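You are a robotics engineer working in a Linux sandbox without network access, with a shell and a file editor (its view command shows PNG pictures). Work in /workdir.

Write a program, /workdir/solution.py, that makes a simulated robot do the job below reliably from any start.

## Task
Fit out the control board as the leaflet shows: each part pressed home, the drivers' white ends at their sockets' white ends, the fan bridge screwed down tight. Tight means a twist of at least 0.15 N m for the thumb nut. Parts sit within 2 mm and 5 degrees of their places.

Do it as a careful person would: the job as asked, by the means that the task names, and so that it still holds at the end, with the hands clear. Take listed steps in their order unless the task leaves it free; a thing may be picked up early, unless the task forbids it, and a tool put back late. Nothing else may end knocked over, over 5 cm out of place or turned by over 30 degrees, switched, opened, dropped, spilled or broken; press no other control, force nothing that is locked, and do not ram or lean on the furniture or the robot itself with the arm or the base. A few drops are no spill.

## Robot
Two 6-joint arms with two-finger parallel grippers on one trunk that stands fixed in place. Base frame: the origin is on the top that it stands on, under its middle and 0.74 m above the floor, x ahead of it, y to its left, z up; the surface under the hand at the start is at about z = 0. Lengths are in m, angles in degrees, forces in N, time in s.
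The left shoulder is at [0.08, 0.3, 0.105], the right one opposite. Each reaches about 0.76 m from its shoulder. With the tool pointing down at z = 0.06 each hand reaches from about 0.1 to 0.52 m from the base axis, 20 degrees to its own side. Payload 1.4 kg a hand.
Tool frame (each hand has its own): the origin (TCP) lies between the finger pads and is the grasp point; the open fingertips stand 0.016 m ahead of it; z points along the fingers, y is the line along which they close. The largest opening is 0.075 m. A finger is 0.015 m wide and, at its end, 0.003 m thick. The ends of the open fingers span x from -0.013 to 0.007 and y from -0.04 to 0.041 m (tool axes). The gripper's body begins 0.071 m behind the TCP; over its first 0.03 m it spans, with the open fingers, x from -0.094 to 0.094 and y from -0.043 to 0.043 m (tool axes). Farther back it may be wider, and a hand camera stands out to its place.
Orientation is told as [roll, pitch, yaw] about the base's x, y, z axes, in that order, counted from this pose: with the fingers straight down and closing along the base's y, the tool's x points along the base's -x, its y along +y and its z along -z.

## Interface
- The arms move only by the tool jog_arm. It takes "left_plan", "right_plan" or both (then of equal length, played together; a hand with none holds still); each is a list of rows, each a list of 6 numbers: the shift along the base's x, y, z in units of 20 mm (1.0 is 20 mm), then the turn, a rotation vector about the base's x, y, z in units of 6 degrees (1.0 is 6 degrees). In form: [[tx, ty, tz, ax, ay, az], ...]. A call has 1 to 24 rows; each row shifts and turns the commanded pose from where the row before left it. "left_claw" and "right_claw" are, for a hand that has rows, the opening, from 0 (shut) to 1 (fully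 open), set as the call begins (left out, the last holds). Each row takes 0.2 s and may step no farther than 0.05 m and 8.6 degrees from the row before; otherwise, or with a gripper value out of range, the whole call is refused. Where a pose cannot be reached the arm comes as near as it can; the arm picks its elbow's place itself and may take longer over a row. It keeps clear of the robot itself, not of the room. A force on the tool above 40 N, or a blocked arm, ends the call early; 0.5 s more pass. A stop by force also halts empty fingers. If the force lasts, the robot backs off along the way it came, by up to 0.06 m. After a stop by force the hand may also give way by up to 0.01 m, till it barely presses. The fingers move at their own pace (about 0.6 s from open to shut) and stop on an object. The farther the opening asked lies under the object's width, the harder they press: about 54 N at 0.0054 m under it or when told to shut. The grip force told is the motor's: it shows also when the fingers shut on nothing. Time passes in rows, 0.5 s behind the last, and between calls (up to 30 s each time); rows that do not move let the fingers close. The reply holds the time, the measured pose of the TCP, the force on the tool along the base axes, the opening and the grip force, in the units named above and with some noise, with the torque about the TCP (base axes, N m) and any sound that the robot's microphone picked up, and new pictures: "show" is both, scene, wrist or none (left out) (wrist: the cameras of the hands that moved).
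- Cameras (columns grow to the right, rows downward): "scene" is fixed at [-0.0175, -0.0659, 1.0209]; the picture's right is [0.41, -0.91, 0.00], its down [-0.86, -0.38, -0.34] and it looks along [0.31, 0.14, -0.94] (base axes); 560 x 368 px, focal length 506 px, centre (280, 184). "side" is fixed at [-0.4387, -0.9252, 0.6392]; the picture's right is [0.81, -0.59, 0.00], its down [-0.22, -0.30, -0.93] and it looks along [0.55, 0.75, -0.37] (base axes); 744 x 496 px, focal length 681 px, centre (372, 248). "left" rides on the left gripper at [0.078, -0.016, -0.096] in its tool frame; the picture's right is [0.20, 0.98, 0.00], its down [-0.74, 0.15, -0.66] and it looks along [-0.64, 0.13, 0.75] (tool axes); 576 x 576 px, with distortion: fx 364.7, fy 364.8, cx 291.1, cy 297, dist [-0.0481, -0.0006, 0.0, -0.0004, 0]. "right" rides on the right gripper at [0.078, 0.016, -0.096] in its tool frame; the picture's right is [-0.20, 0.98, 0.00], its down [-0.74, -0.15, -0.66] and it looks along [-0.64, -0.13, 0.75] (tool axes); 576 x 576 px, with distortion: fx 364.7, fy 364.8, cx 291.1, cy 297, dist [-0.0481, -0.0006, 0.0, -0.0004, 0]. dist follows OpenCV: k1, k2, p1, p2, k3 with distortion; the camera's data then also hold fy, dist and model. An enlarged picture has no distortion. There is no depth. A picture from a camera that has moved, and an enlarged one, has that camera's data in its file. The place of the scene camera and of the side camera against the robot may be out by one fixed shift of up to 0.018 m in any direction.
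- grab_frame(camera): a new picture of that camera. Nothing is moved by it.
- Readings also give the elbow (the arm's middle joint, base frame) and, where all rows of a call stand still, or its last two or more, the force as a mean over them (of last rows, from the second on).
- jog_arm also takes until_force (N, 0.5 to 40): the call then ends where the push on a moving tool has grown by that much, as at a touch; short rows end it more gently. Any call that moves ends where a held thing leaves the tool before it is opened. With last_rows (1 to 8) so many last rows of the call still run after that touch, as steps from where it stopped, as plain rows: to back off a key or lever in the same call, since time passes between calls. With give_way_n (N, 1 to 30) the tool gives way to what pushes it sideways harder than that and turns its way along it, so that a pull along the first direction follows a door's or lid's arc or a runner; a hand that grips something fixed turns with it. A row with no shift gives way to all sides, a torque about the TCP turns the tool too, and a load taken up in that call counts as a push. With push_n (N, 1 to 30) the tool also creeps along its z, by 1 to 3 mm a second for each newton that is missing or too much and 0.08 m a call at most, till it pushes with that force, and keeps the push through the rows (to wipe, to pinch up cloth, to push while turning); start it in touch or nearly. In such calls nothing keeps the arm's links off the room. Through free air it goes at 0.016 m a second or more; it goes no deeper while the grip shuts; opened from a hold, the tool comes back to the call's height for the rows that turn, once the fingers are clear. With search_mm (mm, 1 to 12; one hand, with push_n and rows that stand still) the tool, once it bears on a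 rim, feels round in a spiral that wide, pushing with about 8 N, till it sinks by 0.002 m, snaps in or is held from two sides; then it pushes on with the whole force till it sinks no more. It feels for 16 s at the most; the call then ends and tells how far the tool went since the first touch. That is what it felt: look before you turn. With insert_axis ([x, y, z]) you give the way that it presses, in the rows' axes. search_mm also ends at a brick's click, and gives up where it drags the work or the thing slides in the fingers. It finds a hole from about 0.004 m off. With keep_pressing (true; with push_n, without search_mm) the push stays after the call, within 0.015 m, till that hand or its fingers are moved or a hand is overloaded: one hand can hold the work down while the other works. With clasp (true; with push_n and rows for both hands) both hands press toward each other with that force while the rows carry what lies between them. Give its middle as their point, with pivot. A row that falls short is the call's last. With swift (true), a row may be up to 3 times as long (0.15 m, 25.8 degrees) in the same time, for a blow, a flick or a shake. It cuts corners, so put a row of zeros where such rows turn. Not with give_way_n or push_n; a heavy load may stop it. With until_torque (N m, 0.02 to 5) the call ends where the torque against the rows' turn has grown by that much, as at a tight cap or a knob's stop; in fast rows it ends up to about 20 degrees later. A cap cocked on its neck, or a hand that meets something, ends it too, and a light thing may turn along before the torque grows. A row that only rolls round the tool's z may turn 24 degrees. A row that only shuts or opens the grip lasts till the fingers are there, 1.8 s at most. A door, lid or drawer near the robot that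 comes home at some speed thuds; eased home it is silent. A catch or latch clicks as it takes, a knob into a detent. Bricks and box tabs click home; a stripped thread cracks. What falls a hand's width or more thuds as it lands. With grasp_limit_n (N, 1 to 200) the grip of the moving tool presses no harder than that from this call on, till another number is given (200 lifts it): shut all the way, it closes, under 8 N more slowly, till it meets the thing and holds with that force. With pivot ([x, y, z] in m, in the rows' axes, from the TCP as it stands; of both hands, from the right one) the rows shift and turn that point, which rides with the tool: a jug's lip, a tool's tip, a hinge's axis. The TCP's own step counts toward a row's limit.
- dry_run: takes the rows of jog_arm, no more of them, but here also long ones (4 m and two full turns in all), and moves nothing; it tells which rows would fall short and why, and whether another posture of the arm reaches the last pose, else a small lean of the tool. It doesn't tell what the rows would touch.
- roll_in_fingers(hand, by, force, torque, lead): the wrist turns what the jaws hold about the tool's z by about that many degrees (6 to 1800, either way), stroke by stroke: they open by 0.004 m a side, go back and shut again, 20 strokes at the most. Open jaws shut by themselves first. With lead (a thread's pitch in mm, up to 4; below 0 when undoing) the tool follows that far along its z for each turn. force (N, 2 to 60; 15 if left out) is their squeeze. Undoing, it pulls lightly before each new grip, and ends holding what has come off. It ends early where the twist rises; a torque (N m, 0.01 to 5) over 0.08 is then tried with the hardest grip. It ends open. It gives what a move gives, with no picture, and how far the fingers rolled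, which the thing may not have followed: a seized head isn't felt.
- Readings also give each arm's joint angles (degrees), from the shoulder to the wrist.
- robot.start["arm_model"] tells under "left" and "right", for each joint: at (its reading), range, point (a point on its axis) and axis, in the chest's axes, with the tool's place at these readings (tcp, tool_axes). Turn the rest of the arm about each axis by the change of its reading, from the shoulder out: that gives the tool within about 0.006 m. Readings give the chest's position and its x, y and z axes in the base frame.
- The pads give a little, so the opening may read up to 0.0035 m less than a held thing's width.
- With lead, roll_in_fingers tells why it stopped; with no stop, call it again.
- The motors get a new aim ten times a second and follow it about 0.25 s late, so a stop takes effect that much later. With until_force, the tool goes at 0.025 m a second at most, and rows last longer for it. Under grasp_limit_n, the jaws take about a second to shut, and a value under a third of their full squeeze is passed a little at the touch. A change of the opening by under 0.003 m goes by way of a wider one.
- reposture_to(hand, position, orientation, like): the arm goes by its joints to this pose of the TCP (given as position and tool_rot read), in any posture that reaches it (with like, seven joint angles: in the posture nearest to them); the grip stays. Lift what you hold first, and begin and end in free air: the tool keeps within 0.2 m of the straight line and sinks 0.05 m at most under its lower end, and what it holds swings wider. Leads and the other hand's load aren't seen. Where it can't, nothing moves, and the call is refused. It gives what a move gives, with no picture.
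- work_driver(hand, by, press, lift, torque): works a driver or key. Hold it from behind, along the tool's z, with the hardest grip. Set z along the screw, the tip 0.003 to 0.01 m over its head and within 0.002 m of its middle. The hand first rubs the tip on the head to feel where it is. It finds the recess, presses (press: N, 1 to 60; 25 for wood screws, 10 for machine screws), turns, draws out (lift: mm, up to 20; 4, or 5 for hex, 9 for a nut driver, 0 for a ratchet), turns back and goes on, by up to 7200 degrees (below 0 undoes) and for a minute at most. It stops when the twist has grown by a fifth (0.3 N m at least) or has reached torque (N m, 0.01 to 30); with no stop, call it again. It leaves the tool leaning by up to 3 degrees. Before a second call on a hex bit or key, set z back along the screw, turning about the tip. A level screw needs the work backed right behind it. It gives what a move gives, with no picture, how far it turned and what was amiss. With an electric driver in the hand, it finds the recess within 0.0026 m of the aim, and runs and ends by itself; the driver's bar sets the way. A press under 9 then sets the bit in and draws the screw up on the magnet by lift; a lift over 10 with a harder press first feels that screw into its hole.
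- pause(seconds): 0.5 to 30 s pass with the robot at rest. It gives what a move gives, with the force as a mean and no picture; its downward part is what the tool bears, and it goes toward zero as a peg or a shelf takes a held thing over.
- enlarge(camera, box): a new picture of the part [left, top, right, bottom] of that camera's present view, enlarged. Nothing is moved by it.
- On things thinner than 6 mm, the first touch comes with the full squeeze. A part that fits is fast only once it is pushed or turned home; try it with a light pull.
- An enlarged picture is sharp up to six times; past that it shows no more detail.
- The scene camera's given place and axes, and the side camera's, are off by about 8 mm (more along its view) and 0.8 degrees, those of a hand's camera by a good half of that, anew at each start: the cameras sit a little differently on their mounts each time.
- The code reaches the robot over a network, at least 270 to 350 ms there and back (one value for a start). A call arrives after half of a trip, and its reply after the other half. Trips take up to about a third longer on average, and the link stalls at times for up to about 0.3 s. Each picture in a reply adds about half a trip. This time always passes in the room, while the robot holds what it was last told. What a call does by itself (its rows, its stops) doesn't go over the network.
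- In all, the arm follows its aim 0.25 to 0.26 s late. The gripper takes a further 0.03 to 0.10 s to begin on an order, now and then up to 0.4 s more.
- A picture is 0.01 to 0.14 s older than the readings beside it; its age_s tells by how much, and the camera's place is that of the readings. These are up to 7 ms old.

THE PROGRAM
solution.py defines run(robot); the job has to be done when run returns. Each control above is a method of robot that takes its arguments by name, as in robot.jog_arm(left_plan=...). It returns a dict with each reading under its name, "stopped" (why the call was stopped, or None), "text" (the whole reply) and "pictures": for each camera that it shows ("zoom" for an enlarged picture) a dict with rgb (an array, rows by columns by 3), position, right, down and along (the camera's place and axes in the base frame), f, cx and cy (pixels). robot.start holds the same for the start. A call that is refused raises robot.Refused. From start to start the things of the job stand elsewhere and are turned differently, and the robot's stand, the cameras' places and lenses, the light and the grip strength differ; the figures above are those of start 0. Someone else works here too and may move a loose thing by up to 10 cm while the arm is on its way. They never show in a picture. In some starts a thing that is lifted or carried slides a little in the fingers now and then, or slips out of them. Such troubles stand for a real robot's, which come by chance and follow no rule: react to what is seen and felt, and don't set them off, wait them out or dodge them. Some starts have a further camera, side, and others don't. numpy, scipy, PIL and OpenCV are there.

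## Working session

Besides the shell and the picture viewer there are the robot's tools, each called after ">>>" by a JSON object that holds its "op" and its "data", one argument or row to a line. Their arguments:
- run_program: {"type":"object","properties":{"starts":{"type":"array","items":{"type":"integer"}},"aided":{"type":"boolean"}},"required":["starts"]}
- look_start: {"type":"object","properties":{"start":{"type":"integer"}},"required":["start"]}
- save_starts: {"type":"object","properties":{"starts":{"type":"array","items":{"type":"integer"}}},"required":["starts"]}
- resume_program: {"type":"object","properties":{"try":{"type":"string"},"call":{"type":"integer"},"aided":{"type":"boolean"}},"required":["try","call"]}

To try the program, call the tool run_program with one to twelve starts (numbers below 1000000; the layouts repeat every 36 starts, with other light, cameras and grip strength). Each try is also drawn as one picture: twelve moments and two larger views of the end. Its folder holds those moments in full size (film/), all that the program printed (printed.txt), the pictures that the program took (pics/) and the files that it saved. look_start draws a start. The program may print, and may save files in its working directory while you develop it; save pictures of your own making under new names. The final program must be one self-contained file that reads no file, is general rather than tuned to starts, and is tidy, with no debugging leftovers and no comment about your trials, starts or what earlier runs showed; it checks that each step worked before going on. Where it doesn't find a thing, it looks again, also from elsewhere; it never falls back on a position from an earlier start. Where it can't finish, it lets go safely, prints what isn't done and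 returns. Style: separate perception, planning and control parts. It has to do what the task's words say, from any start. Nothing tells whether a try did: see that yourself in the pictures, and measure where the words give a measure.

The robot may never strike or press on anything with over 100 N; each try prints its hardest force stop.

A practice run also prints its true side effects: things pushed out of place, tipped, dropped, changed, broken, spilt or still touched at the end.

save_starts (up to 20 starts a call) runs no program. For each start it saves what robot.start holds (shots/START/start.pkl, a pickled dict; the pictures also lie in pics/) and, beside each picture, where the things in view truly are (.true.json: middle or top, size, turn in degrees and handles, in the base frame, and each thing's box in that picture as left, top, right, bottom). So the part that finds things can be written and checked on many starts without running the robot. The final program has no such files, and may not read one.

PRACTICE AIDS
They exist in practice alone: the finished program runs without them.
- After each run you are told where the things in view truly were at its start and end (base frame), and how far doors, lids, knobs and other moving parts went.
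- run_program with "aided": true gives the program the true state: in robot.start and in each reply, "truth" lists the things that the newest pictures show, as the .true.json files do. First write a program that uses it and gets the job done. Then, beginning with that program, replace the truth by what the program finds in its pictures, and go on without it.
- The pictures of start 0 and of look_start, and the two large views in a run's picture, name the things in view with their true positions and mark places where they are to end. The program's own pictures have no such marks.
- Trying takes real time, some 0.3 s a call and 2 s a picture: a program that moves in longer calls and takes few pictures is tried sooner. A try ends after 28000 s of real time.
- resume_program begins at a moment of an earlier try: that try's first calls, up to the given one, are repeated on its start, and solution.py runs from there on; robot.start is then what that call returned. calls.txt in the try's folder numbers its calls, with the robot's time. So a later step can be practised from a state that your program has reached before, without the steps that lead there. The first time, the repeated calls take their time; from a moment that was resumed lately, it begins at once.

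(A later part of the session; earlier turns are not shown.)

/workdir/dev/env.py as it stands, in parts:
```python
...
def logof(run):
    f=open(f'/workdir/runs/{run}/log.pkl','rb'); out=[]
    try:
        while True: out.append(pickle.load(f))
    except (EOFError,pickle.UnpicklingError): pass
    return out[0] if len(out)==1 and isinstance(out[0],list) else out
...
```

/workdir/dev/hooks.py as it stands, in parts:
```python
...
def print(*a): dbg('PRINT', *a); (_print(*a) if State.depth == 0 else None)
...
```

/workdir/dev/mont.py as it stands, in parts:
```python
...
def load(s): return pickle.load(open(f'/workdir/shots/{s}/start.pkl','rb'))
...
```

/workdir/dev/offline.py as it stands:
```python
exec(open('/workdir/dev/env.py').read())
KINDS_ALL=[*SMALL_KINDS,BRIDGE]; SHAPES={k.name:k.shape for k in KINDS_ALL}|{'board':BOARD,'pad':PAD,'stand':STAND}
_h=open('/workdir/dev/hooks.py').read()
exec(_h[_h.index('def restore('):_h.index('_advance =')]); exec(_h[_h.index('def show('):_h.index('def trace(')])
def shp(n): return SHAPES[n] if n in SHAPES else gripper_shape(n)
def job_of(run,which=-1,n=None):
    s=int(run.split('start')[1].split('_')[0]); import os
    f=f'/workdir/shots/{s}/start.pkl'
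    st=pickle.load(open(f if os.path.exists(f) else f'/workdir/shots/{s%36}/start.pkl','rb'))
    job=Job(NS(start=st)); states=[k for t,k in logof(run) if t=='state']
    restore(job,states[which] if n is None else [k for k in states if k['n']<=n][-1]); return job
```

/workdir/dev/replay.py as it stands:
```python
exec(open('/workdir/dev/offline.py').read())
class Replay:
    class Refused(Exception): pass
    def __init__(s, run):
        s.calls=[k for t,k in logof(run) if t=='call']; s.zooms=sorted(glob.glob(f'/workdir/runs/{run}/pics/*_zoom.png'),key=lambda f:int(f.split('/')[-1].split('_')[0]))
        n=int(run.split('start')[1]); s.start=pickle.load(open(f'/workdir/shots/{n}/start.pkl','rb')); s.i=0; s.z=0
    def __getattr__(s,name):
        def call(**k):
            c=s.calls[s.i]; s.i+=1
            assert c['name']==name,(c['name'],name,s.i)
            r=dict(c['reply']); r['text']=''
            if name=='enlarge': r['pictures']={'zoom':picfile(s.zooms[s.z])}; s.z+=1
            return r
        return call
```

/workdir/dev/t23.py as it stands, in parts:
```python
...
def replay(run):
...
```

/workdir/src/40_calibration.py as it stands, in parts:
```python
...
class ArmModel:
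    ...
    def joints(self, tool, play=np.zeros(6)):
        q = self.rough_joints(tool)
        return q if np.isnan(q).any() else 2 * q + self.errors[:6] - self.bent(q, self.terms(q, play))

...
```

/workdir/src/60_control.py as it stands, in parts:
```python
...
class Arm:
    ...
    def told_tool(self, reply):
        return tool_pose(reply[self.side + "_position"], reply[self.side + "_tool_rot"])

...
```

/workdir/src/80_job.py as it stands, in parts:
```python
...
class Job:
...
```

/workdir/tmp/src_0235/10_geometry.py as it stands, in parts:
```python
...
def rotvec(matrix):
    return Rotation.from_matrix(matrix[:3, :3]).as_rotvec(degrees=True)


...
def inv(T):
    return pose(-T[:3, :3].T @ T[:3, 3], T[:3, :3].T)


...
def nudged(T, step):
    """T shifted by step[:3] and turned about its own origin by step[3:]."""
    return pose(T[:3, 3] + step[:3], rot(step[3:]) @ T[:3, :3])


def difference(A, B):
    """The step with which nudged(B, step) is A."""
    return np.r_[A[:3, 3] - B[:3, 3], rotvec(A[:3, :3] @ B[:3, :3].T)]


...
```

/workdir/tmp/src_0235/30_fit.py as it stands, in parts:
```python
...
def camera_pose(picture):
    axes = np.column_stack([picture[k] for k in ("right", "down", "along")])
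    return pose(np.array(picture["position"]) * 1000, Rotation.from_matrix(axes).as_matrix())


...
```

```bash
cd /workdir; cat dev/calls.py; python dev/calls.py 025_start65 right 262 299 | cut -c1-200 | head -40;  python dev/calls.py 025_start65 right 714 743 | cut -c1-200 | head -30; cat src/15_kinematics.py | head -40
```

```text
exec(open('/workdir/dev/offline.py').read())
run,side,a,b=sys.argv[1],sys.argv[2],int(sys.argv[3]),int(sys.argv[4])
for t,k in logof(run):
    if t=='call' and a<=k['n']<=b:
        r=k['reply']; rows=k['args'].get(side+'_plan')
        if side+'_position' in r: print(k['n'],k['name'][:3],len(rows or []),np.round(np.sum(rows,0)[:3]*20,1) if rows else '',np.round(np.array(r[side+'_position'])*1000,1),r[side+'_tool_rot'],r[side+'_contact_force'],r[side+'_finger_gap'],'STOP' if r['stopped'] else '')
262 jog 24 [-132.4  193.3   17.4] [291.7   8.8  76.3] [-1.3, 46.1, -178.8] [1.4, 2.2, 2.1] 0.0178 
263 jog 2 [2.5 0.8 7. ] [293.5   7.9  76.5] [-1.1, 46.2, -178.6] [-0.7, 1.4, -0.3] 0.0178 
265 jog 9 [  0.2   0.4 -13.1] [293.1   9.8  64.4] [-2.9, 47.7, 180.0] [-0.3, 1.0, 0.4] 0.0178 
266 jog 4 [-0.5  0.1 -1.9] [293.1  11.   63.6] [-3.2, 47.9, 179.8] [0.5, 0.7, -1.1] 0.0178 
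267 jog 4 [-0.2 -0.2  0.4] [293.9   9.8  63.6] [-3.8, 47.8, 178.8] [0.2, 2.9, -0.3] 0.0178 
269 jog 4 [0.1 0.8 0. ] [293.4  10.1  64.1] [-3.7, 48.0, 178.9] [-0.1, -1.3, -1.0] 0.0178 
270 jog 4 [ 0.  -0.6  0.1] [293.7  10.1  64.2] [-3.2, 48.0, 179.6] [0.9, 1.2, -0.9] 0.0178 
271 jog 4 [ 0.3 -0.2  0.1] [293.9  10.3  64.1] [-2.7, 48.0, -179.8] [-0.5, -1.4, -0.4] 0.0178 
273 jog 4 [-0.3  0.7 -0.4] [293.5   9.   63.7] [-3.1, 48.0, 179.2] [-0.5, -4.1, 0.1] 0.0178 
274 jog 4 [ 0.2 -0.8  0.3] [293.8   9.8  64.2] [-1.9, 48.1, -179.1] [-0.5, 4.1, -0.5] 0.0178 
275 jog 4 [0.3 0.1 0.2] [293.8  10.3  64.5] [-3.0, 48.2, 179.7] [0.4, -0.5, 0.1] 0.0178 
277 jog 4 [ 0.   0.4 -1.6] [293.    9.5  62.1] [-2.9, 48.3, 179.2] [0.7, -3.1, -0.6] 0.0178 
278 jog 4 [-0.5 -0.7  0.2] [292.7   9.8  62.3] [-1.3, 48.4, -178.9] [0.2, 1.3, 0.4] 0.0178 
279 jog 4 [0.1 0.2 0.8] [293.    9.5  62.4] [-1.7, 48.4, -179.4] [0.6, 0.7, -0.7] 0.0178 
280 jog 4 [ 0.3 -0.2  0.1] [293.7   8.8  62.4] [-1.9, 48.5, -179.7] [-1.2, 1.8, 0.3] 0.0178 
281 jog 4 [ 0.6 -0.2 -0.2] [293.5   9.   62.3] [-2.0, 48.5, -179.7] [-0.8, 1.1, 0.3] 0.0178 
283 jog 4 [-0.6  1.5  0.4] [292.9   9.8  62.2] [-0.9, 48.5, -178.4] [0.1, -0.1, 1.1] 0.0178 
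284 jog 4 [ 0.3 -0.7  0.3] [293.7   8.9  62.8] [-2.6, 48.5, 179.5] [-0.6, -0.7, -1.5] 0.0178 
285 jog 4 [ 0.5 -0.4  0.2] [294.    8.5  62.7] [-2.5, 48.6, 179.5] [-0.4, 1.8, 0.7] 0.0178 
286 jog 4 [ 0.1 -0.1 -0.5] [293.    9.4  62.4] [-2.6, 48.6, 179.6] [-0.6, -2.0, 0.9] 0.0178 
287 jog 4 [-0.7  0.4  0.2] [293.1   9.1  62.4] [-2.8, 48.9, 179.3] [-0.1, 0.9, 0.7] 0.0178 
289 jog 4 [-0.4  0.6  0.4] [292.7   9.5  62.4] [-1.8, 48.9, -179.4] [-0.1, -1.7, -1.2] 0.0178 
290 jog 4 [ 0.3 -0.6  0. ] [293.1   9.2  62.7] [-1.9, 49.0, -179.6] [-0.3, 0.3, -1.9] 0.0178 
291 jog 4 [ 0.2 -0.2  0. ] [292.8   9.4  62.7] [-1.9, 49.0, -179.6] [0.8, 0.7, -0.7] 0.0178 
292 jog 4 [-0.2  0.3  0.1] [292.9   9.4  62.8] [-2.0, 49.0, -179.7] [0.6, 0.2, -2.3] 0.0178 
293 jog 4 [0.  0.  0.1] [293.3   8.9  62.8] [-2.1, 49.0, -179.9] [0.2, 0.7, -1.4] 0.0178 
295 jog 4 [0.1 0.3 0. ] [293.5   8.9  63. ] [-0.8, 49.1, -178.4] [-0.9, -2.3, -0.2] 0.0178 
296 jog 4 [ 0.5 -0.9  0.1] [293.4   8.6  63.4] [-1.9, 49.2, -179.6] [-1.6, 2.7, -0.2] 0.0178 
297 jog 4 [-0.1  0.   0.3] [293.2   8.8  63.1] [-2.1, 49.2, -179.8] [-1.0, -0.7, 0.1] 0.0178 
298 jog 4 [-0.1  0.2 -2. ] [293.1   9.1  62.9] [-1.9, 49.6, -179.7] [-0.3, -0.9, 1.0] 0.0178 
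299 jog 4 [-0.6  0.2  0.7] [293.3   8.9  63. ] [-1.9, 49.6, -179.7] [-0.6, 1.4, 0.4] 0.0178 
714 jog 22 [-74.6 396.4  53.8] [365.9  82.6 107.7] [-3.5, 21.4, 167.0] [1.6, 5.2, 1.2] 0.0213 
716 jog 8 [  1.    0.4 -11.2] [368.5  82.   98.2] [-4.3, 21.6, 166.7] [0.2, 0.6, 0.4] 0.0213 
717 jog 4 [ 0.6 -0.8 -0.2] [369.7  82.5  98.9] [-4.5, 22.0, 166.5] [0.4, 1.2, -0.1] 0.0213 
718 jog 4 [0.3 0.2 0.1] [370.4  82.3  99. ] [-4.3, 22.1, 167.0] [0.0, -1.8, -0.9] 0.0213 
720 jog 4 [-1.3  1.2 -1.1] [368.9  81.7  98.7] [-4.9, 21.6, 165.5] [-0.1, -1.1, -1.3] 0.0213 
721 jog 4 [-0.2 -0.4  0.2] [368.6  83.6  98.4] [-4.1, 21.6, 167.6] [-0.7, -1.7, -0.9] 0.0213 
722 jog 4 [-0.1  0.7 -0.1] [368.5  83.9  98.4] [-3.8, 21.6, 168.4] [-0.1, 0.1, 0.3] 0.0213 
724 jog 4 [0.  0.1 0.3] [367.8  82.5  99.9] [-4.4, 21.5, 166.5] [-4.9, -9.4, -3.1] 0.0213 
725 jog 4 [ 0.  -0.8 -0.5] [368.7  83.5  98.5] [-5.6, 21.5, 164.4] [0.6, 0.7, -1.0] 0.0213 
727 jog 4 [-0.1  0.4  0.2] [367.6  81.7  99.3] [-6.1, 21.0, 162.2] [-1.3, -3.4, -1.6] 0.0213 
728 jog 4 [-0.5 -0.3  1.1] [368.1  83.1  99.7] [-5.2, 21.2, 164.7] [0.4, 0.3, -0.4] 0.0213 
729 jog 4 [ 0.4  0.2 -1.2] [368.8  83.2  98.7] [-4.5, 21.5, 166.0] [-1.4, -3.7, -0.7] 0.0213 
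730 jog 4 [0.4 0.  0.2] [369.1  82.7  99. ] [-4.1, 21.5, 166.7] [0.1, 1.8, 0.7] 0.0213 
731 jog 4 [ 0.3 -0.3  0.3] [369.  83.  99.] [-3.7, 21.5, 167.6] [1.2, 1.8, 0.1] 0.0213 
733 jog 4 [-0.3  0.7 -0.1] [368.2  83.1 100.9] [-4.2, 21.4, 166.3] [-2.7, -4.4, -1.0] 0.0213 
734 jog 4 [-0.2 -0.3 -0.9] [368.2  83.4  94.3] [-2.7, 21.3, 168.0] [1.4, 3.9, 0.6] 0.0213 
735 jog 4 [ 0.1 -0.1 -0.5] [368.5  82.5  96.6] [-4.1, 21.3, 165.6] [-1.7, -4.8, -3.0] 0.0213 
736 jog 4 [ 0.1  0.3 -0.5] [369.   84.3  97. ] [-3.5, 21.5, 167.5] [-0.6, -0.5, 1.2] 0.0213 
738 jog 4 [0.  0.6 0.5] [368.1  82.5  96.8] [-4.1, 21.3, 165.4] [-1.8, -3.9, -1.7] 0.0213 
739 jog 4 [-0.4 -0.3 -0.3] [369.1  83.3  97.1] [-3.3, 21.4, 167.5] [-1.3, -3.0, -2.0] 0.0213 
740 jog 4 [ 0.8 -0.3  0.2] [369.   84.1  96.9] [-3.0, 21.4, 168.5] [-1.0, -0.7, -0.6] 0.0213 
742 jog 4 [-0.6  0.7  0. ] [368.9  82.9  99. ] [-3.9, 21.3, 166.3] [-2.2, -5.7, -1.8] 0.0213 
743 jog 4 [ 0.4 -0.9  1.9] [369.4  83.8  99.4] [-3.4, 21.4, 167.6] [-0.6, -0.8, 0.6] 0.0213 


class Kinematics:
    """The six joints of one arm in closed form."""

    def __init__(self, model, chest):
        moving = [i for i, (lo, hi) in enumerate(model["range"]) if hi - lo > 5]
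        self.at, self.range = np.array(model["at"])[moving], np.array(model["range"])[moving]
        self.points = (np.array(model["point"])[moving] + chest) * 1000
        self.axes = unit(np.array(model["axis"], float)[moving])
        self.tool = pose((np.array(model["tcp"]) + chest) * 1000, Rotation.from_matrix(np.array(model["tool_axes"]).T).as_matrix())
        P, A = self.points, self.axes
        wrist = P[4] + A[4] * ((P[5] - P[4]) @ A[4])
        self.wrist = apply(inv(self.tool), wrist)
        self.base = np.array([P[0, 0], P[0, 1], P[1, 2]])
        self.shoulder = np.linalg.norm((P[1] - P[0])[:2])
        self.upper, self.fore, self.hand = (np.linalg.norm(v) for v in (P[2] - P[1], P[3] - P[2], wrist - P[3]))
        raw = self._angles(self.tool)
        side = np.array([-np.sin(raw[0]), np.cos(raw[0]), 0])
        self.sign = np.sign([A[0, 2], *(A[1:4] @ side), A[4] @ np.cross(side, EZ), A[5] @ self.tool[:3, 2]])
        self.zero = self.at - self.sign * np.degrees(raw)

    def _angles(self, tools):
        R = tools[..., :3, :3]
        wrist = tools[..., :3, 3] + R @ self.wrist - self.base
        heading = np.arctan2(wrist[..., 1], wrist[..., 0])
        out = np.stack([np.cos(heading), np.sin(heading), 0 * heading], -1)
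        along = R[..., 2]
        lean = np.arcsin(np.clip(along[..., 1] * out[..., 0] - along[..., 0] * out[..., 1], -1, 1))
        dip = np.arctan2(-along[..., 2], np.sum(along * out, -1))
        dip = np.where(dip < -np.pi / 2, dip + 2 * np.pi, dip)
        r = np.sum(wrist * out, -1) - self.shoulder - self.hand * np.cos(dip)
        h = wrist[..., 2] + self.hand * np.sin(dip)
        fold = (r * r + h * h - self.upper ** 2 - self.fore ** 2) / (2 * self.upper * self.fore)
        elbow = np.arccos(np.where(np.abs(fold) <= 1, fold, np.nan))
        shoulder = -np.arctan2(h, r) - np.arctan2(self.fore * np.sin(elbow), self.upper + self.fore * fold)
        up = out * np.sin(dip)[..., None] + EZ * np.cos(dip)[..., None]
        roll = np.arctan2(np.sum(up * R[..., 1], -1), -np.sum(up * R[..., 0], -1))
        return np.stack([heading, shoulder, elbow, dip - shoulder - elbow, lean, roll], -1)
```

```bash
cd /workdir; cat dev/joints.py; cat > dev/t94.py <<'E'
exec(open('/workdir/dev/offline.py').read())
run,side,a,b=sys.argv[1],sys.argv[2],int(sys.argv[3]),int(sys.argv[4])
job=job_of(run,n=a); arm=job.trunk.arms[side=='right']; n0=[k['n'] for t,k in logof(run) if t=='state' and k['n']<=a][-1]
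print('lead',arm.lead, 'range',arm.kinematics.range.T)
cmd=arm.command; q=arm.q
for t,k in logof(run):
    if t=='call' and n0<k['n']<=b and side+'_plan' in k['args'] and k['name']=='jog_arm':
        aims=[]
        for row in k['args'][side+'_plan']: cmd=nudged(cmd,np.array(row)*arm.ROW); aims.append(arm.kinematics.joints(cmd))
        q1=arm.kinematics.joints(arm.told_tool(k['reply']))
        if k['n']>=a: print(k['n'],len(aims),'q',np.round(q1),'want',aims[-1]-q,'got',q1-q,'lead',aims[-2]-aims[-1])
        q=q1
E
python dev/t94.py 025_start65 right 265 299 | cut -c1-200;  python dev/t94.py 025_start65 right 716 743 | cut -c1-200
```

```text
exec(open('/workdir/dev/offline.py').read())
run,side,a,b=sys.argv[1],sys.argv[2],int(sys.argv[3]),int(sys.argv[4])
job=job_of(run,n=a); L=logof(run); n0=max(k['n'] for t,k in L if t=='state' and k['n']<=a); arm=job.trunk.arms[side=='right']; cmd=arm.command; K=arm.kinematics; q=arm.q
print('lead',arm.lead)
for t,k in L:
    if t=='call' and n0<k['n']<=b and k['args'].get(side+'_plan'):
        aims=[]
        for row in k['args'][side+'_plan']: cmd=nudged(cmd,np.array(row)*Arm.ROW); aims.append(K.joints(cmd))
        new=K.joints(arm.told_tool(k['reply']))
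        if k['n']>=a: print(k['n'],'push',np.round(aims[max(len(aims)-2,0)]-q,2),'moved',np.round(new-q,2),'rest',np.round(aims[-1]-new,2))
        q=new
print(q)
lead {-1: array([-0.42, -1.05, -0.58, -0.19, -0.37, -0.35]), 1: array([0.42, 0.76, 0.62, 0.35, 0.3 , 0.32])} range [[-148.  -88.    2.  -88.    2. -118.]
 [ 173.  118.  175.   88.  178.  118.]]
265 9 q [  75.   14.  126.   21.  134. -114.] want [ 0.45  1.81  2.09 -5.53  1.61  0.44] got [ 0.46  1.77  2.32 -5.54  1.22  0.22] lead [ 0.43  0.9   0.61 -0.35  0.34  0.35]
266 4 q [  75.   14.  126.   20.  135. -114.] want [-0.02  0.1   0.03 -0.36  0.09 -0.04] got [ 0.09  0.29  0.03 -0.55  0.16  0.02] lead [ 0.    0.9   0.   -0.35  0.34 -0.01]
267 4 q [  75.   14.  126.   20.  135. -114.] want [-0.01 -0.18  0.05  0.04  0.14  0.61] got [-0.16 -0.03 -0.03  0.12 -0.05  0.61] lead [-0.01  0.02 -0.02 -0.    0.34  0.33]
269 4 q [  75.   14.  126.   20.  135. -114.] want [ 0.19  0.15 -0.43  0.54  0.25  0.11] got [ 0.15  0.04 -0.05  0.08  0.24  0.07] lead [-0.    0.01 -0.01  0.3   0.38  0.  ]
270 4 q [  75.   14.  126.   20.  135. -114.] want [-0.01 -0.16  0.03  0.08  0.   -0.66] got [-0.08 -0.1   0.09 -0.08 -0.06 -0.58] lead [-0.   -0.02  0.01  0.02  0.   -0.35]
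271 4 q [  75.   14.  126.   20.  135. -115.] want [-0.02 -0.17  0.05  0.07  0.   -0.48] got [-0.04  0.03 -0.04  0.05 -0.01 -0.4 ] lead [-0.    0.01 -0.02  0.01 -0.01 -0.34]
273 4 q [  75.   14.  126.   21.  135. -114.] want [ 0.14  0.19 -0.45  0.55  0.03  1.04] got [ 0.1   0.16 -0.15  0.5   0.2   1.1 ] lead [ 0.01 -0.01  0.    0.38  0.    0.37]
274 4 q [  75.   14.  126.   21.  135. -115.] want [-0.01 -0.18  0.05 -0.17  0.01 -0.96] got [-0.06 -0.11  0.07 -0.13 -0.   -1.3 ] lead [-0.01  0.02 -0.01 -0.37 -0.   -0.38]
275 4 q [  75.   14.  126.   20.  135. -114.] want [-0.02 -0.17  0.03 -0.29 -0.17  0.63] got [ 0.06  0.04 -0.01 -0.33  0.06  0.63] lead [ 0.01  0.01  0.   -0.38 -0.37  0.33]
277 4 q [  75.   15.  126.   21.  135. -113.] want [ 0.09  0.54 -0.39  0.29  0.25  0.93] got [ 0.22  0.6  -0.13  0.29  0.37  1.01] lead [-0.    0.91 -0.01  0.    0.43  0.31]
278 4 q [  75.   15.  126.   21.  136. -114.] want [-0.02 -0.17  0.05  0.06  0.33 -1.34] got [ 0.06 -0.01 -0.04  0.3   0.14 -1.04] lead [ 0.01  0.01 -0.01  0.    0.42 -0.29]
279 4 q [  75.   15.  126.   21.  135. -114.] want [-0.01 -0.15  0.05 -0.47  0.36  0.46] got [-0.06 -0.04  0.04 -0.09 -0.02  0.23] lead [ 0.   -0.01 -0.   -0.37  0.46  0.35]
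280 4 q [  75.   15.  126.   21.  136. -114.] want [-0.01 -0.15  0.04 -0.47  0.36  0.34] got [-0.12 -0.05  0.16 -0.26  0.07  0.01] lead [ 0.01  0.01 -0.02 -0.42  0.51  0.4 ]
281 4 q [  75.   15.  126.   20.  136. -114.] want [-0.01 -0.14  0.03 -0.51  0.26  0.04] got [ 0.03 -0.03  0.08 -0.15 -0.03 -0.05] lead [-0.   -0.02  0.01 -0.46  0.56 -0.  ]
283 4 q [  75.   15.  126.   21.  136. -115.] want [ 0.17  0.24 -0.61  0.44  0.59 -0.44] got [ 0.12  0.12 -0.18  0.36  0.07 -0.57] lead [-0.02 -0.01  0.01 -0.01  0.59 -0.47]
284 4 q [  75.   15.  126.   21.  136. -114.] want [-0.01 -0.14  0.04 -0.8   0.49  0.83] got [-0.14 -0.13  0.07 -0.26 -0.06  1.07] lead [ 0.   -0.02 -0.   -0.49  0.65  0.44]
285 4 q [  75.   15.  126.   20.  136. -114.] want [-0.01 -0.16  0.04 -0.67  0.34  0.01] got [-0.03  0.05  0.04 -0.04  0.12  0.  ] lead [-0.01 -0.    0.   -0.59  0.65 -0.01]
286 4 q [  75.   15.  126.   20.  136. -114.] want [-0.   -0.14  0.04 -0.71  0.19  0.01] got [ 0.19  0.05  0.03 -0.12 -0.01  0.03] lead [-0.01 -0.02  0.   -0.58 -0.   -0.01]
287 4 q [  75.   15.  126.   20.  136. -113.] want [-0.01 -0.15  0.04 -0.64  0.43 -0.  ] got [ 0.05  0.07  0.15 -0.31  0.31  0.15] lead [-0.    0.01 -0.   -0.59  0.66 -0.  ]
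289 4 q [  75.   15.  126.   20.  136. -114.] want [ 0.11  0.02 -0.36  0.15  0.61 -0.88] got [ 0.05 -0.05  0.03  0.11 -0.01 -0.75] lead [-0.01 -0.   -0.    0.01  0.64 -0.39]
290 4 q [  75.   15.  126.   20.  136. -114.] want [-0.01 -0.14  0.04 -0.67  0.58 -0.03] got [-0.05 -0.01  0.01 -0.04  0.1   0.07] lead [ 0.01 -0.01 -0.01 -0.55  0.66  0.02]
291 4 q [  75.   15.  126.   20.  136. -114.] want [-0.01 -0.16  0.04 -0.64  0.44 -0.03] got [ 0.06  0.03 -0.05  0.08  0.02  0.08] lead [-0.    0.01 -0.01 -0.59  0.66 -0.01]
292 4 q [  75.   15.  126.   20.  136. -114.] want [-0.02 -0.14  0.04 -0.69  0.48 -0.04] got [-0.02 -0.02  0.01 -0.04 -0.01  0.02] lead [ 0.01 -0.01  0.03 -0.59  0.67  0.01]
293 4 q [  75.   15.  126.   20.  136. -114.] want [-0.   -0.15  0.03 -0.65  0.47 -0.01] got [-0.08 -0.03  0.04 -0.03 -0.    0.07] lead [-0.01 -0.01  0.02 -0.6   0.66 -0.01]
295 4 q [  75.   15.  126.   20.  136. -115.] want [ 0.09  0.07 -0.31 -0.02  0.67 -0.88] got [-0.03 -0.02  0.01  0.15  0.13 -0.9 ] lead [-0.    0.02 -0.03  0.01  0.66 -0.4 ]
296 4 q [  75.   15.  126.   20.  136. -114.] want [-0.01 -0.15  0.03 -0.81  0.35  0.8 ] got [ 0.03 -0.12  0.17 -0.34  0.04  0.59] lead [-0.01  0.01 -0.   -0.6   0.66  0.39]
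297 4 q [  75.   15.  126.   20.  136. -114.] want [-0.02 -0.15  0.04 -0.76  0.36  0.02] got [ 0.04  0.06  0.01 -0.1  -0.    0.14] lead [ 0.01  0.01 -0.   -0.58  0.66  0.02]
298 4 q [  76.   15.  126.   20.  137. -114.] want [-0.01  0.21  0.03 -0.86  0.45  0.03] got [ 0.14  0.27 -0.01 -0.19  0.46  0.06] lead [-0.    0.91  0.01 -0.6   0.66 -0.01]
299 4 q [  75.   15.  126.   20.  137. -114.] want [-0.01 -0.14  0.05 -0.62  0.15  0.03] got [-0.04 -0.05  0.04 -0.04 -0.01 -0.06] lead [-0.01  0.01  0.   -0.6   0.   -0.01]
lead {-1: array([-0.42, -1.02, -0.58, -0.15, -0.36, -0.46]), 1: array([0.42, 0.86, 0.62, 0.17, 0.29, 0.39])} range [[-148.  -88.    2.  -88.    2. -118.]
 [ 173.  118.  175.   88.  178.  118.]]
716 8 q [  62.   37.   68.   65.  110. -107.] want [-0.38 -0.6   2.94 -3.6  -0.05 -0.26] got [-0.33 -0.62  3.33 -3.6  -0.05 -0.34] lead [-0.42 -0.94  0.59 -0.15 -0.   -0.42]
717 4 q [  62.   37.   68.   64.  110. -107.] want [-0.   -0.11  0.07 -0.35  0.52 -0.04] got [ 0.01  0.06 -0.07 -0.24  0.36  0.08] lead [-0.01 -0.   -0.01 -0.15  0.32 -0.01]
718 4 q [  62.   37.   68.   64.  110. -107.] want [-0.01 -0.11  0.06 -0.02  0.29 -0.66] got [-0.08 -0.07  0.12 -0.09  0.05 -0.56] lead [-0.   -0.    0.01 -0.01  0.36 -0.43]
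720 4 q [  62.   37.   68.   65.  110. -106.] want [ 0.12  0.39 -0.79  0.42 -0.42  1.64] got [ 0.05  0.   -0.12  0.21 -0.37  1.51] lead [-0.01 -0.02  0.03 -0.02 -0.42  0.43]
721 4 q [  62.   37.   68.   65.  110. -108.] want [-0.01 -0.12  0.08 -0.03 -0.16 -1.99] got [ 0.05  0.1  -0.14  0.13 -0.13 -1.87] lead [ 0.    0.01 -0.02  0.01 -0.42 -0.48]
722 4 q [  62.   37.   68.   65.  110. -109.] want [-0.01 -0.09  0.05 -0.03  0.02 -0.61] got [-0.01 -0.07  0.1  -0.01 -0.05 -0.74] lead [ 0.   -0.03  0.03  0.   -0.01 -0.49]
724 4 q [  62.   37.   68.   65.  110. -107.] want [ 0.06  0.33 -0.71  0.34  0.16  1.64] got [ 0.06  0.03 -0.4   0.49  0.07  1.87] lead [ 0.   -0.02  0.03 -0.02  0.44  0.46]
725 4 q [  62.   37.   68.   64.  110. -105.] want [-0.01  0.17  0.05 -0.73  0.03  1.84] got [ 0.02  0.24  0.02 -0.74  0.05  1.8 ] lead [ 0.    0.92  0.01 -0.17 -0.    0.41]
727 4 q [  62.   38.   67.   65.  109. -103.] want [ 0.01  0.42 -0.89  0.47 -0.12  2.06] got [ 0.    0.23 -0.75  0.9  -0.21  2.22] lead [ 0.01  0.01 -0.04  0.03 -0.46  0.45]
728 4 q [  62.   38.   67.   65.  109. -105.] want [-0.01 -0.09  0.04 -0.01  0.05 -2.49] got [-0.04 -0.07  0.05  0.01 -0.04 -2.37] lead [-0.01  0.   -0.   -0.   -0.01 -0.41]
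729 4 q [  62.   38.   67.   65.  110. -106.] want [-0.01  0.09  0.07 -0.03  0.16 -1.11] got [-0.02  0.07  0.18 -0.09  0.25 -1.2 ] lead [-0.    0.93  0.03 -0.01  0.44 -0.43]
730 4 q [  62.   38.   67.   66.  110. -107.] want [-0.02 -0.07  0.05 -0.02  0.02 -0.68] got [-0.08 -0.05 -0.01  0.19 -0.02 -0.68] lead [ 0.01 -0.    0.01  0.   -0.   -0.39]
731 4 q [  62.   38.   67.   66.  110. -108.] want [-0.02 -0.08  0.07 -0.02  0.01 -1.  ] got [-0.   -0.02  0.    0.1  -0.03 -0.81] lead [-0.    0.    0.01 -0.01  0.   -0.39]
733 4 q [  62.   38.   66.   66.  110. -106.] want [ 0.09  0.43 -0.76  0.34  0.04  1.27] got [ 0.12  0.15 -0.7   0.57 -0.    1.34] lead [ 0.    0.    0.01 -0.01 -0.    0.41]
734 4 q [  62.   39.   66.   66.  110. -108.] want [-0.02  0.31  0.07 -0.02  0.18 -1.37] got [ 0.01  0.81  0.02  0.12  0.07 -1.25] lead [ 0.01  0.97  0.01 -0.01  0.42 -0.4 ]
735 4 q [  62.   38.   67.   66.  110. -106.] want [-0.01 -0.44  0.07 -0.56  0.04  1.94] got [-0.04 -0.37  0.16 -0.39 -0.03  1.99] lead [-0.01 -0.92 -0.01 -0.17 -0.    0.41]
736 4 q [  62.   38.   67.   66.  110. -107.] want [-0.02 -0.11  0.05 -0.05  0.03 -1.93] got [ 0.02  0.02 -0.06 -0.07  0.06 -1.8 ] lead [ 0.01 -0.01  0.01  0.    0.   -0.41]
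738 4 q [  62.   38.   66.   66.  110. -105.] want [ 0.05  0.33 -0.76  0.35 -0.    2.06] got [ 0.04  0.05 -0.11  0.26 -0.01  2.07] lead [-0.   -0.02  0.06 -0.04  0.    0.43]
739 4 q [  62.   38.   66.   66.  110. -107.] want [-0.01 -0.11  0.05 -0.04  0.03 -2.31] got [-0.12 -0.04  0.01  0.03 -0.03 -2.07] lead [-0.01 -0.01  0.01 -0.01 -0.   -0.45]
740 4 q [  62.   38.   67.   66.  110. -108.] want [-0.02 -0.12  0.07 -0.06  0.03 -0.89] got [ 0.01 -0.06  0.14 -0.12 -0.07 -0.94] lead [ 0.01  0.    0.    0.    0.   -0.47]
742 4 q [  62.   38.   66.   66.  110. -106.] want [ 0.11  0.39 -0.84  0.44  0.07  1.89] got [-0.01 -0.02 -0.45  0.36 -0.01  2.01] lead [ 0.    0.   -0.01  0.01 -0.    0.46]
743 4 q [  62.   38.   66.   66.  110. -108.] want [-0.01 -0.13  0.09 -0.07  0.03 -1.19] got [-0.03  0.06 -0.16  0.12  0.03 -1.24] lead [ 0.    0.01 -0.04  0.02  0.01 -0.44]
```

```bash
cd /workdir; cat > dev/t95.py <<'E'
exec(open('/workdir/dev/replay.py').read())
for run in sys.argv[1:]:
    robot=Replay(run); job=Job(robot); arms={a.side:a for a in job.trunk.arms}; z=0; last=robot.start; D={'left':[],'right':[]}
    for c in robot.calls:
        if c['name']!='enlarge':
            if 'left_position' in c['reply']: last=c['reply']
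            continue
        if z>=len(robot.zooms): break
        arm=arms[c['args']['camera']]; p=json.load(open(robot.zooms[z][:-4]+'.json')); z+=1
        for k in('position','right','down','along'): p[k]=np.array(p[k])
        T=arm.told_tool(last); d=inv(T)@camera_pose(p)@inv(arm.model.told_mount)
        D[arm.side].append(np.r_[d[:3,3],rotvec(d)])
    for s in D:
        d=np.array(D[s]); print(run,s,len(d),'median',np.median(d,0),'mad',np.median(np.abs(d-np.median(d,0)),0)*1.48,'first',d[0])
E
python dev/t95.py 025_start65 025_start41 025_start140 025_start67 021_start83 021_start93 021_start104 021_start77 024_start29 024_start5
```

```text
025_start65 left 54 median [-0.69  0.2  -0.07 -0.03 -0.04  0.04] mad [0.28 0.33 0.18 0.06 0.04 0.05] first [-0.   -0.17  0.01  0.01  0.    0.04]
025_start65 right 158 median [-0.17 -0.58  0.02 -0.02  0.02 -0.04] mad [0.65 0.74 0.31 0.07 0.05 0.04] first [-0.03  0.27 -0.01 -0.01 -0.01 -0.03]
025_start41 left 324 median [-0.15 -0.07  0.12  0.04 -0.03 -0.04] mad [0.26 0.22 0.21 0.06 0.05 0.05] first [-0.02 -0.28 -0.    0.01 -0.01  0.04]
025_start41 right 64 median [-0.65 -0.32 -0.03  0.03 -0.08 -0.02] mad [1.3  0.48 0.48 0.06 0.08 0.05] first [-0.02  0.26 -0.01 -0.01 -0.01 -0.03]
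025_start140 left 75 median [-0.11 -0.    0.06  0.02 -0.07 -0.07] mad [0.18 0.21 0.16 0.05 0.06 0.04] first [-0.03 -0.26 -0.01  0.   -0.01  0.04]
025_start140 right 109 median [-0.52 -0.21 -0.15 -0.   -0.08  0.  ] mad [0.77 0.68 0.27 0.06 0.08 0.04] first [-0.03  0.26 -0.01 -0.01 -0.01 -0.03]
025_start67 left 80 median [-0.06  0.09 -0.36 -0.01  0.04 -0.02] mad [0.19 0.21 0.17 0.05 0.05 0.03] first [-0.02 -0.25 -0.01  0.01 -0.01  0.03]
025_start67 right 103 median [-0.13 -0.39 -0.37  0.02  0.02 -0.01] mad [0.74 0.62 0.21 0.05 0.03 0.04] first [-0.04  0.27  0.09 -0.01 -0.01 -0.04]
021_start83 left 104 median [ 0.2   0.04  0.21  0.   -0.01  0.03] mad [0.22 0.23 0.17 0.04 0.04 0.05] first [-0.02 -0.26 -0.    0.01 -0.01  0.03]
021_start83 right 161 median [ 0.33  0.31 -0.03 -0.05 -0.01 -0.02] mad [0.71 0.44 0.29 0.04 0.04 0.04] first [-0.01  0.25  0.01 -0.01  0.   -0.03]
021_start93 left 152 median [ 0.07 -0.33 -0.26  0.08 -0.04 -0.03] mad [0.3  0.34 0.19 0.09 0.08 0.06] first [-0.01 -0.36  0.01  0.01  0.    0.03]
021_start93 right 135 median [ 0.09 -0.37 -0.17  0.01 -0.09 -0.01] mad [0.52 0.52 0.31 0.07 0.09 0.05] first [-0.02  0.27 -0.   -0.01 -0.01 -0.04]
021_start104 left 38 median [-0.35  0.26  0.14 -0.    0.03 -0.03] mad [0.18 0.23 0.24 0.03 0.04 0.03] first [-0.03 -0.26 -0.01  0.01 -0.01  0.04]
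021_start104 right 82 median [ 0.28 -0.55 -0.36 -0.02  0.02 -0.  ] mad [0.84 0.58 0.28 0.04 0.03 0.04] first [-0.03  0.26 -0.01 -0.01 -0.01 -0.03]
021_start77 left 79 median [ 0.09  0.17  0.16 -0.   -0.03  0.03] mad [0.24 0.23 0.16 0.04 0.03 0.04] first [-0.03 -0.28 -0.01  0.01 -0.01  0.04]
021_start77 right 94 median [-0.48 -0.09 -0.07 -0.01 -0.05 -0.02] mad [0.52 0.87 0.42 0.04 0.05 0.03] first [-0.03  0.26  0.09 -0.01 -0.01 -0.03]
024_start29 left 38 median [ 0.1  -0.2  -0.24 -0.03 -0.05  0.03] mad [0.13 0.2  0.22 0.07 0.07 0.03] first [-0.01 -0.18  0.01  0.01  0.    0.04]
024_start29 right 44 median [-0.45  0.11 -0.26  0.01  0.01  0.06] mad [0.59 0.42 0.37 0.06 0.07 0.04] first [-0.03  0.27 -0.01 -0.01 -0.01 -0.03]
024_start5 left 51 median [-0.09 -0.3  -0.29  0.04 -0.01  0.04] mad [0.31 0.33 0.21 0.04 0.09 0.04] first [-0.03 -0.28 -0.01  0.01 -0.01  0.04]
024_start5 right 34 median [ 1.77 -0.02  0.36  0.16 -0.05 -0.01] mad [0.32 0.85 0.22 0.05 0.05 0.03] first [-0.12  0.27 -0.01 -0.01 -0.01 -0.04]
```

```bash
cd /workdir; cat > dev/t96.py <<'E'
exec(open('/workdir/dev/replay.py').read())
run,side,a,b=sys.argv[1],sys.argv[2],int(sys.argv[3]),int(sys.argv[4])
robot=Replay(run); job=Job(robot); arms={a.side:a for a in job.trunk.arms}; z=0; last=robot.start
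for c in robot.calls:
    if c['name']!='enlarge':
        if 'left_position' in c['reply']: last=c['reply']; ln=c['n']
        continue
    arm=arms[c['args']['camera']]; p=json.load(open(robot.zooms[z][:-4]+'.json')); z+=1
    if not(a<=c['n']<=b and arm.side==side): continue
    for k in('position','right','down','along'): p[k]=np.array(p[k])
    T=arm.told_tool(last); P=camera_pose(p)@inv(arm.model.told_mount)
    print(c['n'],ln,np.round(T[:3,3]),difference(P,T),np.round(arm.kinematics.joints(T)),arm.kinematics.joints(P)-arm.kinematics.joints(T), last[side+'_finger_gap'])
print(p); print(last.keys())
E
python dev/t96.py 025_start65 right 20 300 | cut -c1-190 | head -70
```

```text
27 26 [330. -65. 233.] [-1.    0.72 -0.33 -0.    0.05  0.07] [25.  9. 78. 81. 69. 84.] [ 0.18 -0.11  0.21 -0.1   0.01  0.12] 0.0749
29 28 [189.   8. 189.] [-0.66  0.02 -0.64  0.03  0.06  0.03] [ 76. -10. 106.  61. 121. 111.] [ 0.1  -0.06  0.18 -0.09 -0.03  0.11] 0.0749
31 30 [347. -92. 135.] [-0.81  0.07 -0.53 -0.07  0.04  0.13] [14. 15. 98. 59. 50. 43.] [ 0.07 -0.03  0.14  0.01  0.04 -0.09] 0.0749
34 33 [306.  34.  90.] [0.34 1.88 0.17 0.03 0.03 0.06] [ 70.  37.  73.  76. 119. -72.] [ 0.04  0.42 -0.75  0.3  -0.03 -0.03] 0.0749
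36 35 [ 240. -114.  204.] [-0.53  1.64  0.48 -0.01  0.06  0.07] [  73.  -46.  140.   41.  120. -111.] [ 0.34  0.43 -0.28  0.02  0.16  0.27] 0.0749
38 37 [347. -84. 232.] [ 0.19  1.65  0.07 -0.03  0.14  0.07] [  43.    4.   79.   79.   88. -102.] [ 0.15  0.4  -0.51  0.22 -0.04  0.1 ] 0.0749
40 39 [233.  -0. 128.] [ 0.68  1.71  0.63 -0.    0.03  0.  ] [ 85.  17. 103.  58. 139. -48.] [-0.1   0.3  -0.56  0.15 -0.03 -0.14] 0.0749
42 41 [320. -25.  97.] [ 0.33  0.19 -0.01  0.06  0.07  0.04] [ 48.   4. 111.  33.  94.   2.] [-0.07  0.08 -0.09  0.01 -0.14 -0.04] 0.0749
44 43 [391. -74. 133.] [-0.89  0.25  0.04 -0.06  0.06  0.  ] [14. 31. 79. 80. 51. 89.] [ 0.08 -0.16  0.21 -0.05  0.03  0.1 ] 0.0749
46 45 [ 266. -160.  201.] [-0.63 -0.01 -0.2  -0.04  0.08  0.04] [16. -8. 97. 81. 74. 50.] [ 0.05 -0.06  0.09  0.05  0.02  0.  ] 0.0749
47 45 [ 266. -160.  201.] [-0.5  -0.   -0.19 -0.03  0.06  0.04] [16. -8. 97. 81. 74. 50.] [ 0.04 -0.04  0.07  0.04  0.01  0.  ] 0.0749
48 45 [ 266. -160.  201.] [-0.79  0.73  0.05 -0.05  0.04  0.18] [16. -8. 97. 81. 74. 50.] [ 0.24 -0.03  0.    0.06  0.04  0.06] 0.0749
49 45 [ 266. -160.  201.] [-0.62  0.6   0.04 -0.04  0.04  0.14] [16. -8. 97. 81. 74. 50.] [ 0.19 -0.01 -0.01  0.05  0.03  0.06] 0.0749
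50 45 [ 266. -160.  201.] [-0.6   0.6   0.05 -0.04  0.03  0.14] [16. -8. 97. 81. 74. 50.] [ 0.2  -0.01 -0.01  0.05  0.04  0.05] 0.0749
51 45 [ 266. -160.  201.] [-0.58  0.61  0.16 -0.03  0.02  0.14] [16. -8. 97. 81. 74. 50.] [ 0.2  -0.02 -0.03  0.06  0.03  0.06] 0.0749
52 45 [ 266. -160.  201.] [-0.57  0.61  0.17 -0.03  0.01  0.14] [16. -8. 97. 81. 74. 50.] [ 0.2  -0.02 -0.03  0.05  0.03  0.06] 0.0749
66 65 [407.  17. 202.] [-0.67  0.27 -0.38  0.02  0.04 -0.01] [38. 32. 49. 81. 92. 92.] [ 0.07 -0.15  0.34 -0.16 -0.01  0.09] 0.0749
68 67 [ 261. -275.  203.] [-1.12  0.98 -0.09 -0.04  0.03  0.05] [ -3. -29. 110.  81.  93.  91.] [ 0.38 -0.2   0.1   0.15  0.14  0.3 ] 0.0749
69 67 [ 261. -275.  203.] [-1.11  0.98  0.01 -0.04  0.03  0.05] [ -3. -29. 110.  81.  93.  91.] [ 0.38 -0.2   0.07  0.17  0.13  0.3 ] 0.0749
75 74 [150.  75.  68.] [ 0.37  1.32 -0.02 -0.08  0.07  0.04] [ 77.  18.  96.  48.  83. -34.] [-0.04  0.38 -0.51  0.24 -0.07 -0.05] 0.0262
81 80 [148.  75.  69.] [ 0.4   1.27 -0.03 -0.04  0.04  0.11] [ 77.  17.  97.  48.  83. -34.] [-0.04  0.33 -0.44  0.17 -0.08 -0.13] 0.0136
83 82 [370.  44.  76.] [-0.05  0.22 -0.25 -0.03 -0.01  0.06] [ 49.  37.  65.  63. 102.  44.] [ 0.03  0.05 -0.02 -0.02  0.02 -0.03] 0.0136
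86 85 [371.  45.  62.] [0.04 0.03 0.15 0.   0.04 0.04] [ 48.  39.  67.  61. 101.  44.] [-0.01  0.03 -0.09  0.07 -0.04 -0.05] 0.0136
92 91 [372.  45.  61.] [-0.1  -0.04 -0.1   0.05  0.08  0.1 ] [ 48.  39.  66.  61. 101.  43.] [-0.03 -0.02  0.05 -0.04 -0.12 -0.11] 0.0136
98 97 [372.  45.  60.] [ 0.41 -0.26  0.2   0.06  0.01 -0.05] [ 48.  39.  67.  61. 101.  44.] [-0.08 -0.03  0.01 -0.02 -0.05 -0.02] 0.0136
108 107 [372.  45.  82.] [ 0.14 -0.24 -0.01  0.04  0.08  0.04] [ 48.  40.  59.  68. 101.  44.] [-0.06 -0.    0.    0.01 -0.1  -0.08] 0.0196
115 114 [168. 252.  78.] [ 0.45  0.68 -0.59 -0.11  0.08  0.09] [80. 55. 37. 59. 96.  8.] [-0.06  0.62 -1.06  0.56 -0.13 -0.11] 0.0318
124 123 [166. 254.  79.] [0.6  0.94 0.37 0.   0.08 0.05] [80. 54. 38. 57. 95.  8.] [-0.08  0.59 -1.2   0.61 -0.13 -0.07] 0.0192
126 125 [378.  12.  75.] [ 0.57  0.78  0.31 -0.01  0.12  0.11] [ 42.  26.  85.  48.  71. -49.] [-0.01  0.31 -0.54  0.35 -0.11 -0.09] 0.0192
133 132 [378.  15.  65.] [ 0.77  1.13 -0.08 -0.05  0.07  0.07] [ 42.  25.  88.  44.  71. -49.] [ 0.04  0.38 -0.56  0.27 -0.01 -0.03] 0.0192
138 137 [378.  13.  64.] [ 0.76  0.82 -0.02 -0.07  0.05  0.09] [ 42.  25.  88.  44.  72. -50.] [ 0.01  0.33 -0.51  0.28 -0.01 -0.09] 0.0192
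143 142 [378.  14.  64.] [ 0.94  0.86  0.13 -0.03  0.04  0.03] [ 42.  25.  88.  44.  72. -49.] [-0.    0.32 -0.51  0.25 -0.02 -0.03] 0.0192
146 145 [379.  14.  62.] [ 0.79  1.05  0.06 -0.    0.06  0.04] [ 42.  26.  88.  44.  72. -49.] [ 0.02  0.33 -0.5   0.22 -0.04 -0.01] 0.0192
152 151 [378.  14.  63.] [0.9  0.9  0.06 0.   0.06 0.05] [ 42.  26.  88.  44.  72. -49.] [-0.01  0.33 -0.5   0.23 -0.06 -0.04] 0.0192
156 155 [378.  14.  63.] [ 0.45  1.07 -0.05 -0.06  0.04  0.09] [ 42.  26.  88.  45.  72. -50.] [ 0.07  0.3  -0.45  0.22  0.01 -0.02] 0.0192
166 165 [377.  13.  82.] [ 0.64  0.84  0.08 -0.1   0.12  0.08] [ 42.  26.  84.  50.  72. -49.] [ 0.02  0.39 -0.63  0.41 -0.03 -0.05] 0.0252
248 247 [ 434. -208.   49.] [-0.14 -0.09 -0.57  0.    0.06  0.01] [ 2. 33. 83. 61. 61. -3.] [-0.01  0.06  0.05 -0.04 -0.   -0.02] 0.0749
250 249 [ 423. -185.   42.] [ 1.32  0.47  0.15 -0.03  0.01 -0.01] [  7.  12. 115.  31.  53. -65.] [ 0.07  0.25 -0.36  0.06  0.06  0.08] 0.0297
261 260 [ 423. -184.   54.] [1.06 0.59 0.04 0.   0.08 0.05] [  8.  11. 113.  34.  53. -65.] [ 0.06  0.29 -0.38  0.15 -0.    0.03] 0.0178
264 263 [294.   8.  76.] [-0.44  1.88  0.18 -0.02  0.07  0.02] [  75.   12.  124.   26.  133. -115.] [ 0.15  0.33 -0.52  0.38 -0.01  0.2 ] 0.0178
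268 267 [294.  10.  64.] [-0.58  2.29  0.16  0.04 -0.    0.1 ] [  75.   14.  126.   20.  135. -114.] [ 0.19  0.32 -0.48  0.21  0.03  0.13] 0.0178
272 271 [294.  10.  64.] [-0.41  2.09  0.01 -0.01  0.01  0.04] [  75.   14.  126.   20.  135. -115.] [ 0.16  0.36 -0.5   0.27  0.03  0.16] 0.0178
276 275 [294.  10.  64.] [-0.23  1.83  0.15  0.03  0.08  0.08] [  75.   14.  126.   20.  135. -114.] [ 0.09  0.24 -0.42  0.22 -0.08  0.07] 0.0178
282 281 [294.   9.  62.] [-0.46  2.1   0.19 -0.03  0.06 -0.03] [  75.   15.  126.   20.  136. -114.] [ 0.17  0.38 -0.64  0.51  0.02  0.3 ] 0.0178
288 287 [293.   9.  62.] [-0.37  1.58  0.44  0.    0.05  0.08] [  75.   15.  126.   20.  136. -113.] [ 0.12  0.16 -0.39  0.29 -0.03  0.07] 0.0178
294 293 [293.   9.  63.] [-0.22  1.73  0.23  0.01 -0.02  0.09] [  75.   15.  126.   20.  136. -114.] [ 0.11  0.23 -0.36  0.13  0.02  0.02] 0.0178
{'position': [0.4349, -0.1264, 0.1817], 'right': [-0.6135, -0.787, -0.0643], 'down': [-0.6331, 0.4416, 0.6357], 'along': [-0.4719, 0.4307, -0.7693], 'f': 1012.5, 'cx': 303.7, 'cy': 416.3, 'a
dict_keys(['stopped', 'clock', 'left_position', 'left_tool_rot', 'left_contact_force', 'left_torque', 'left_finger_gap', 'left_grasp_force', 'left_joint angles', 'left_elbow', 'right_positio
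```

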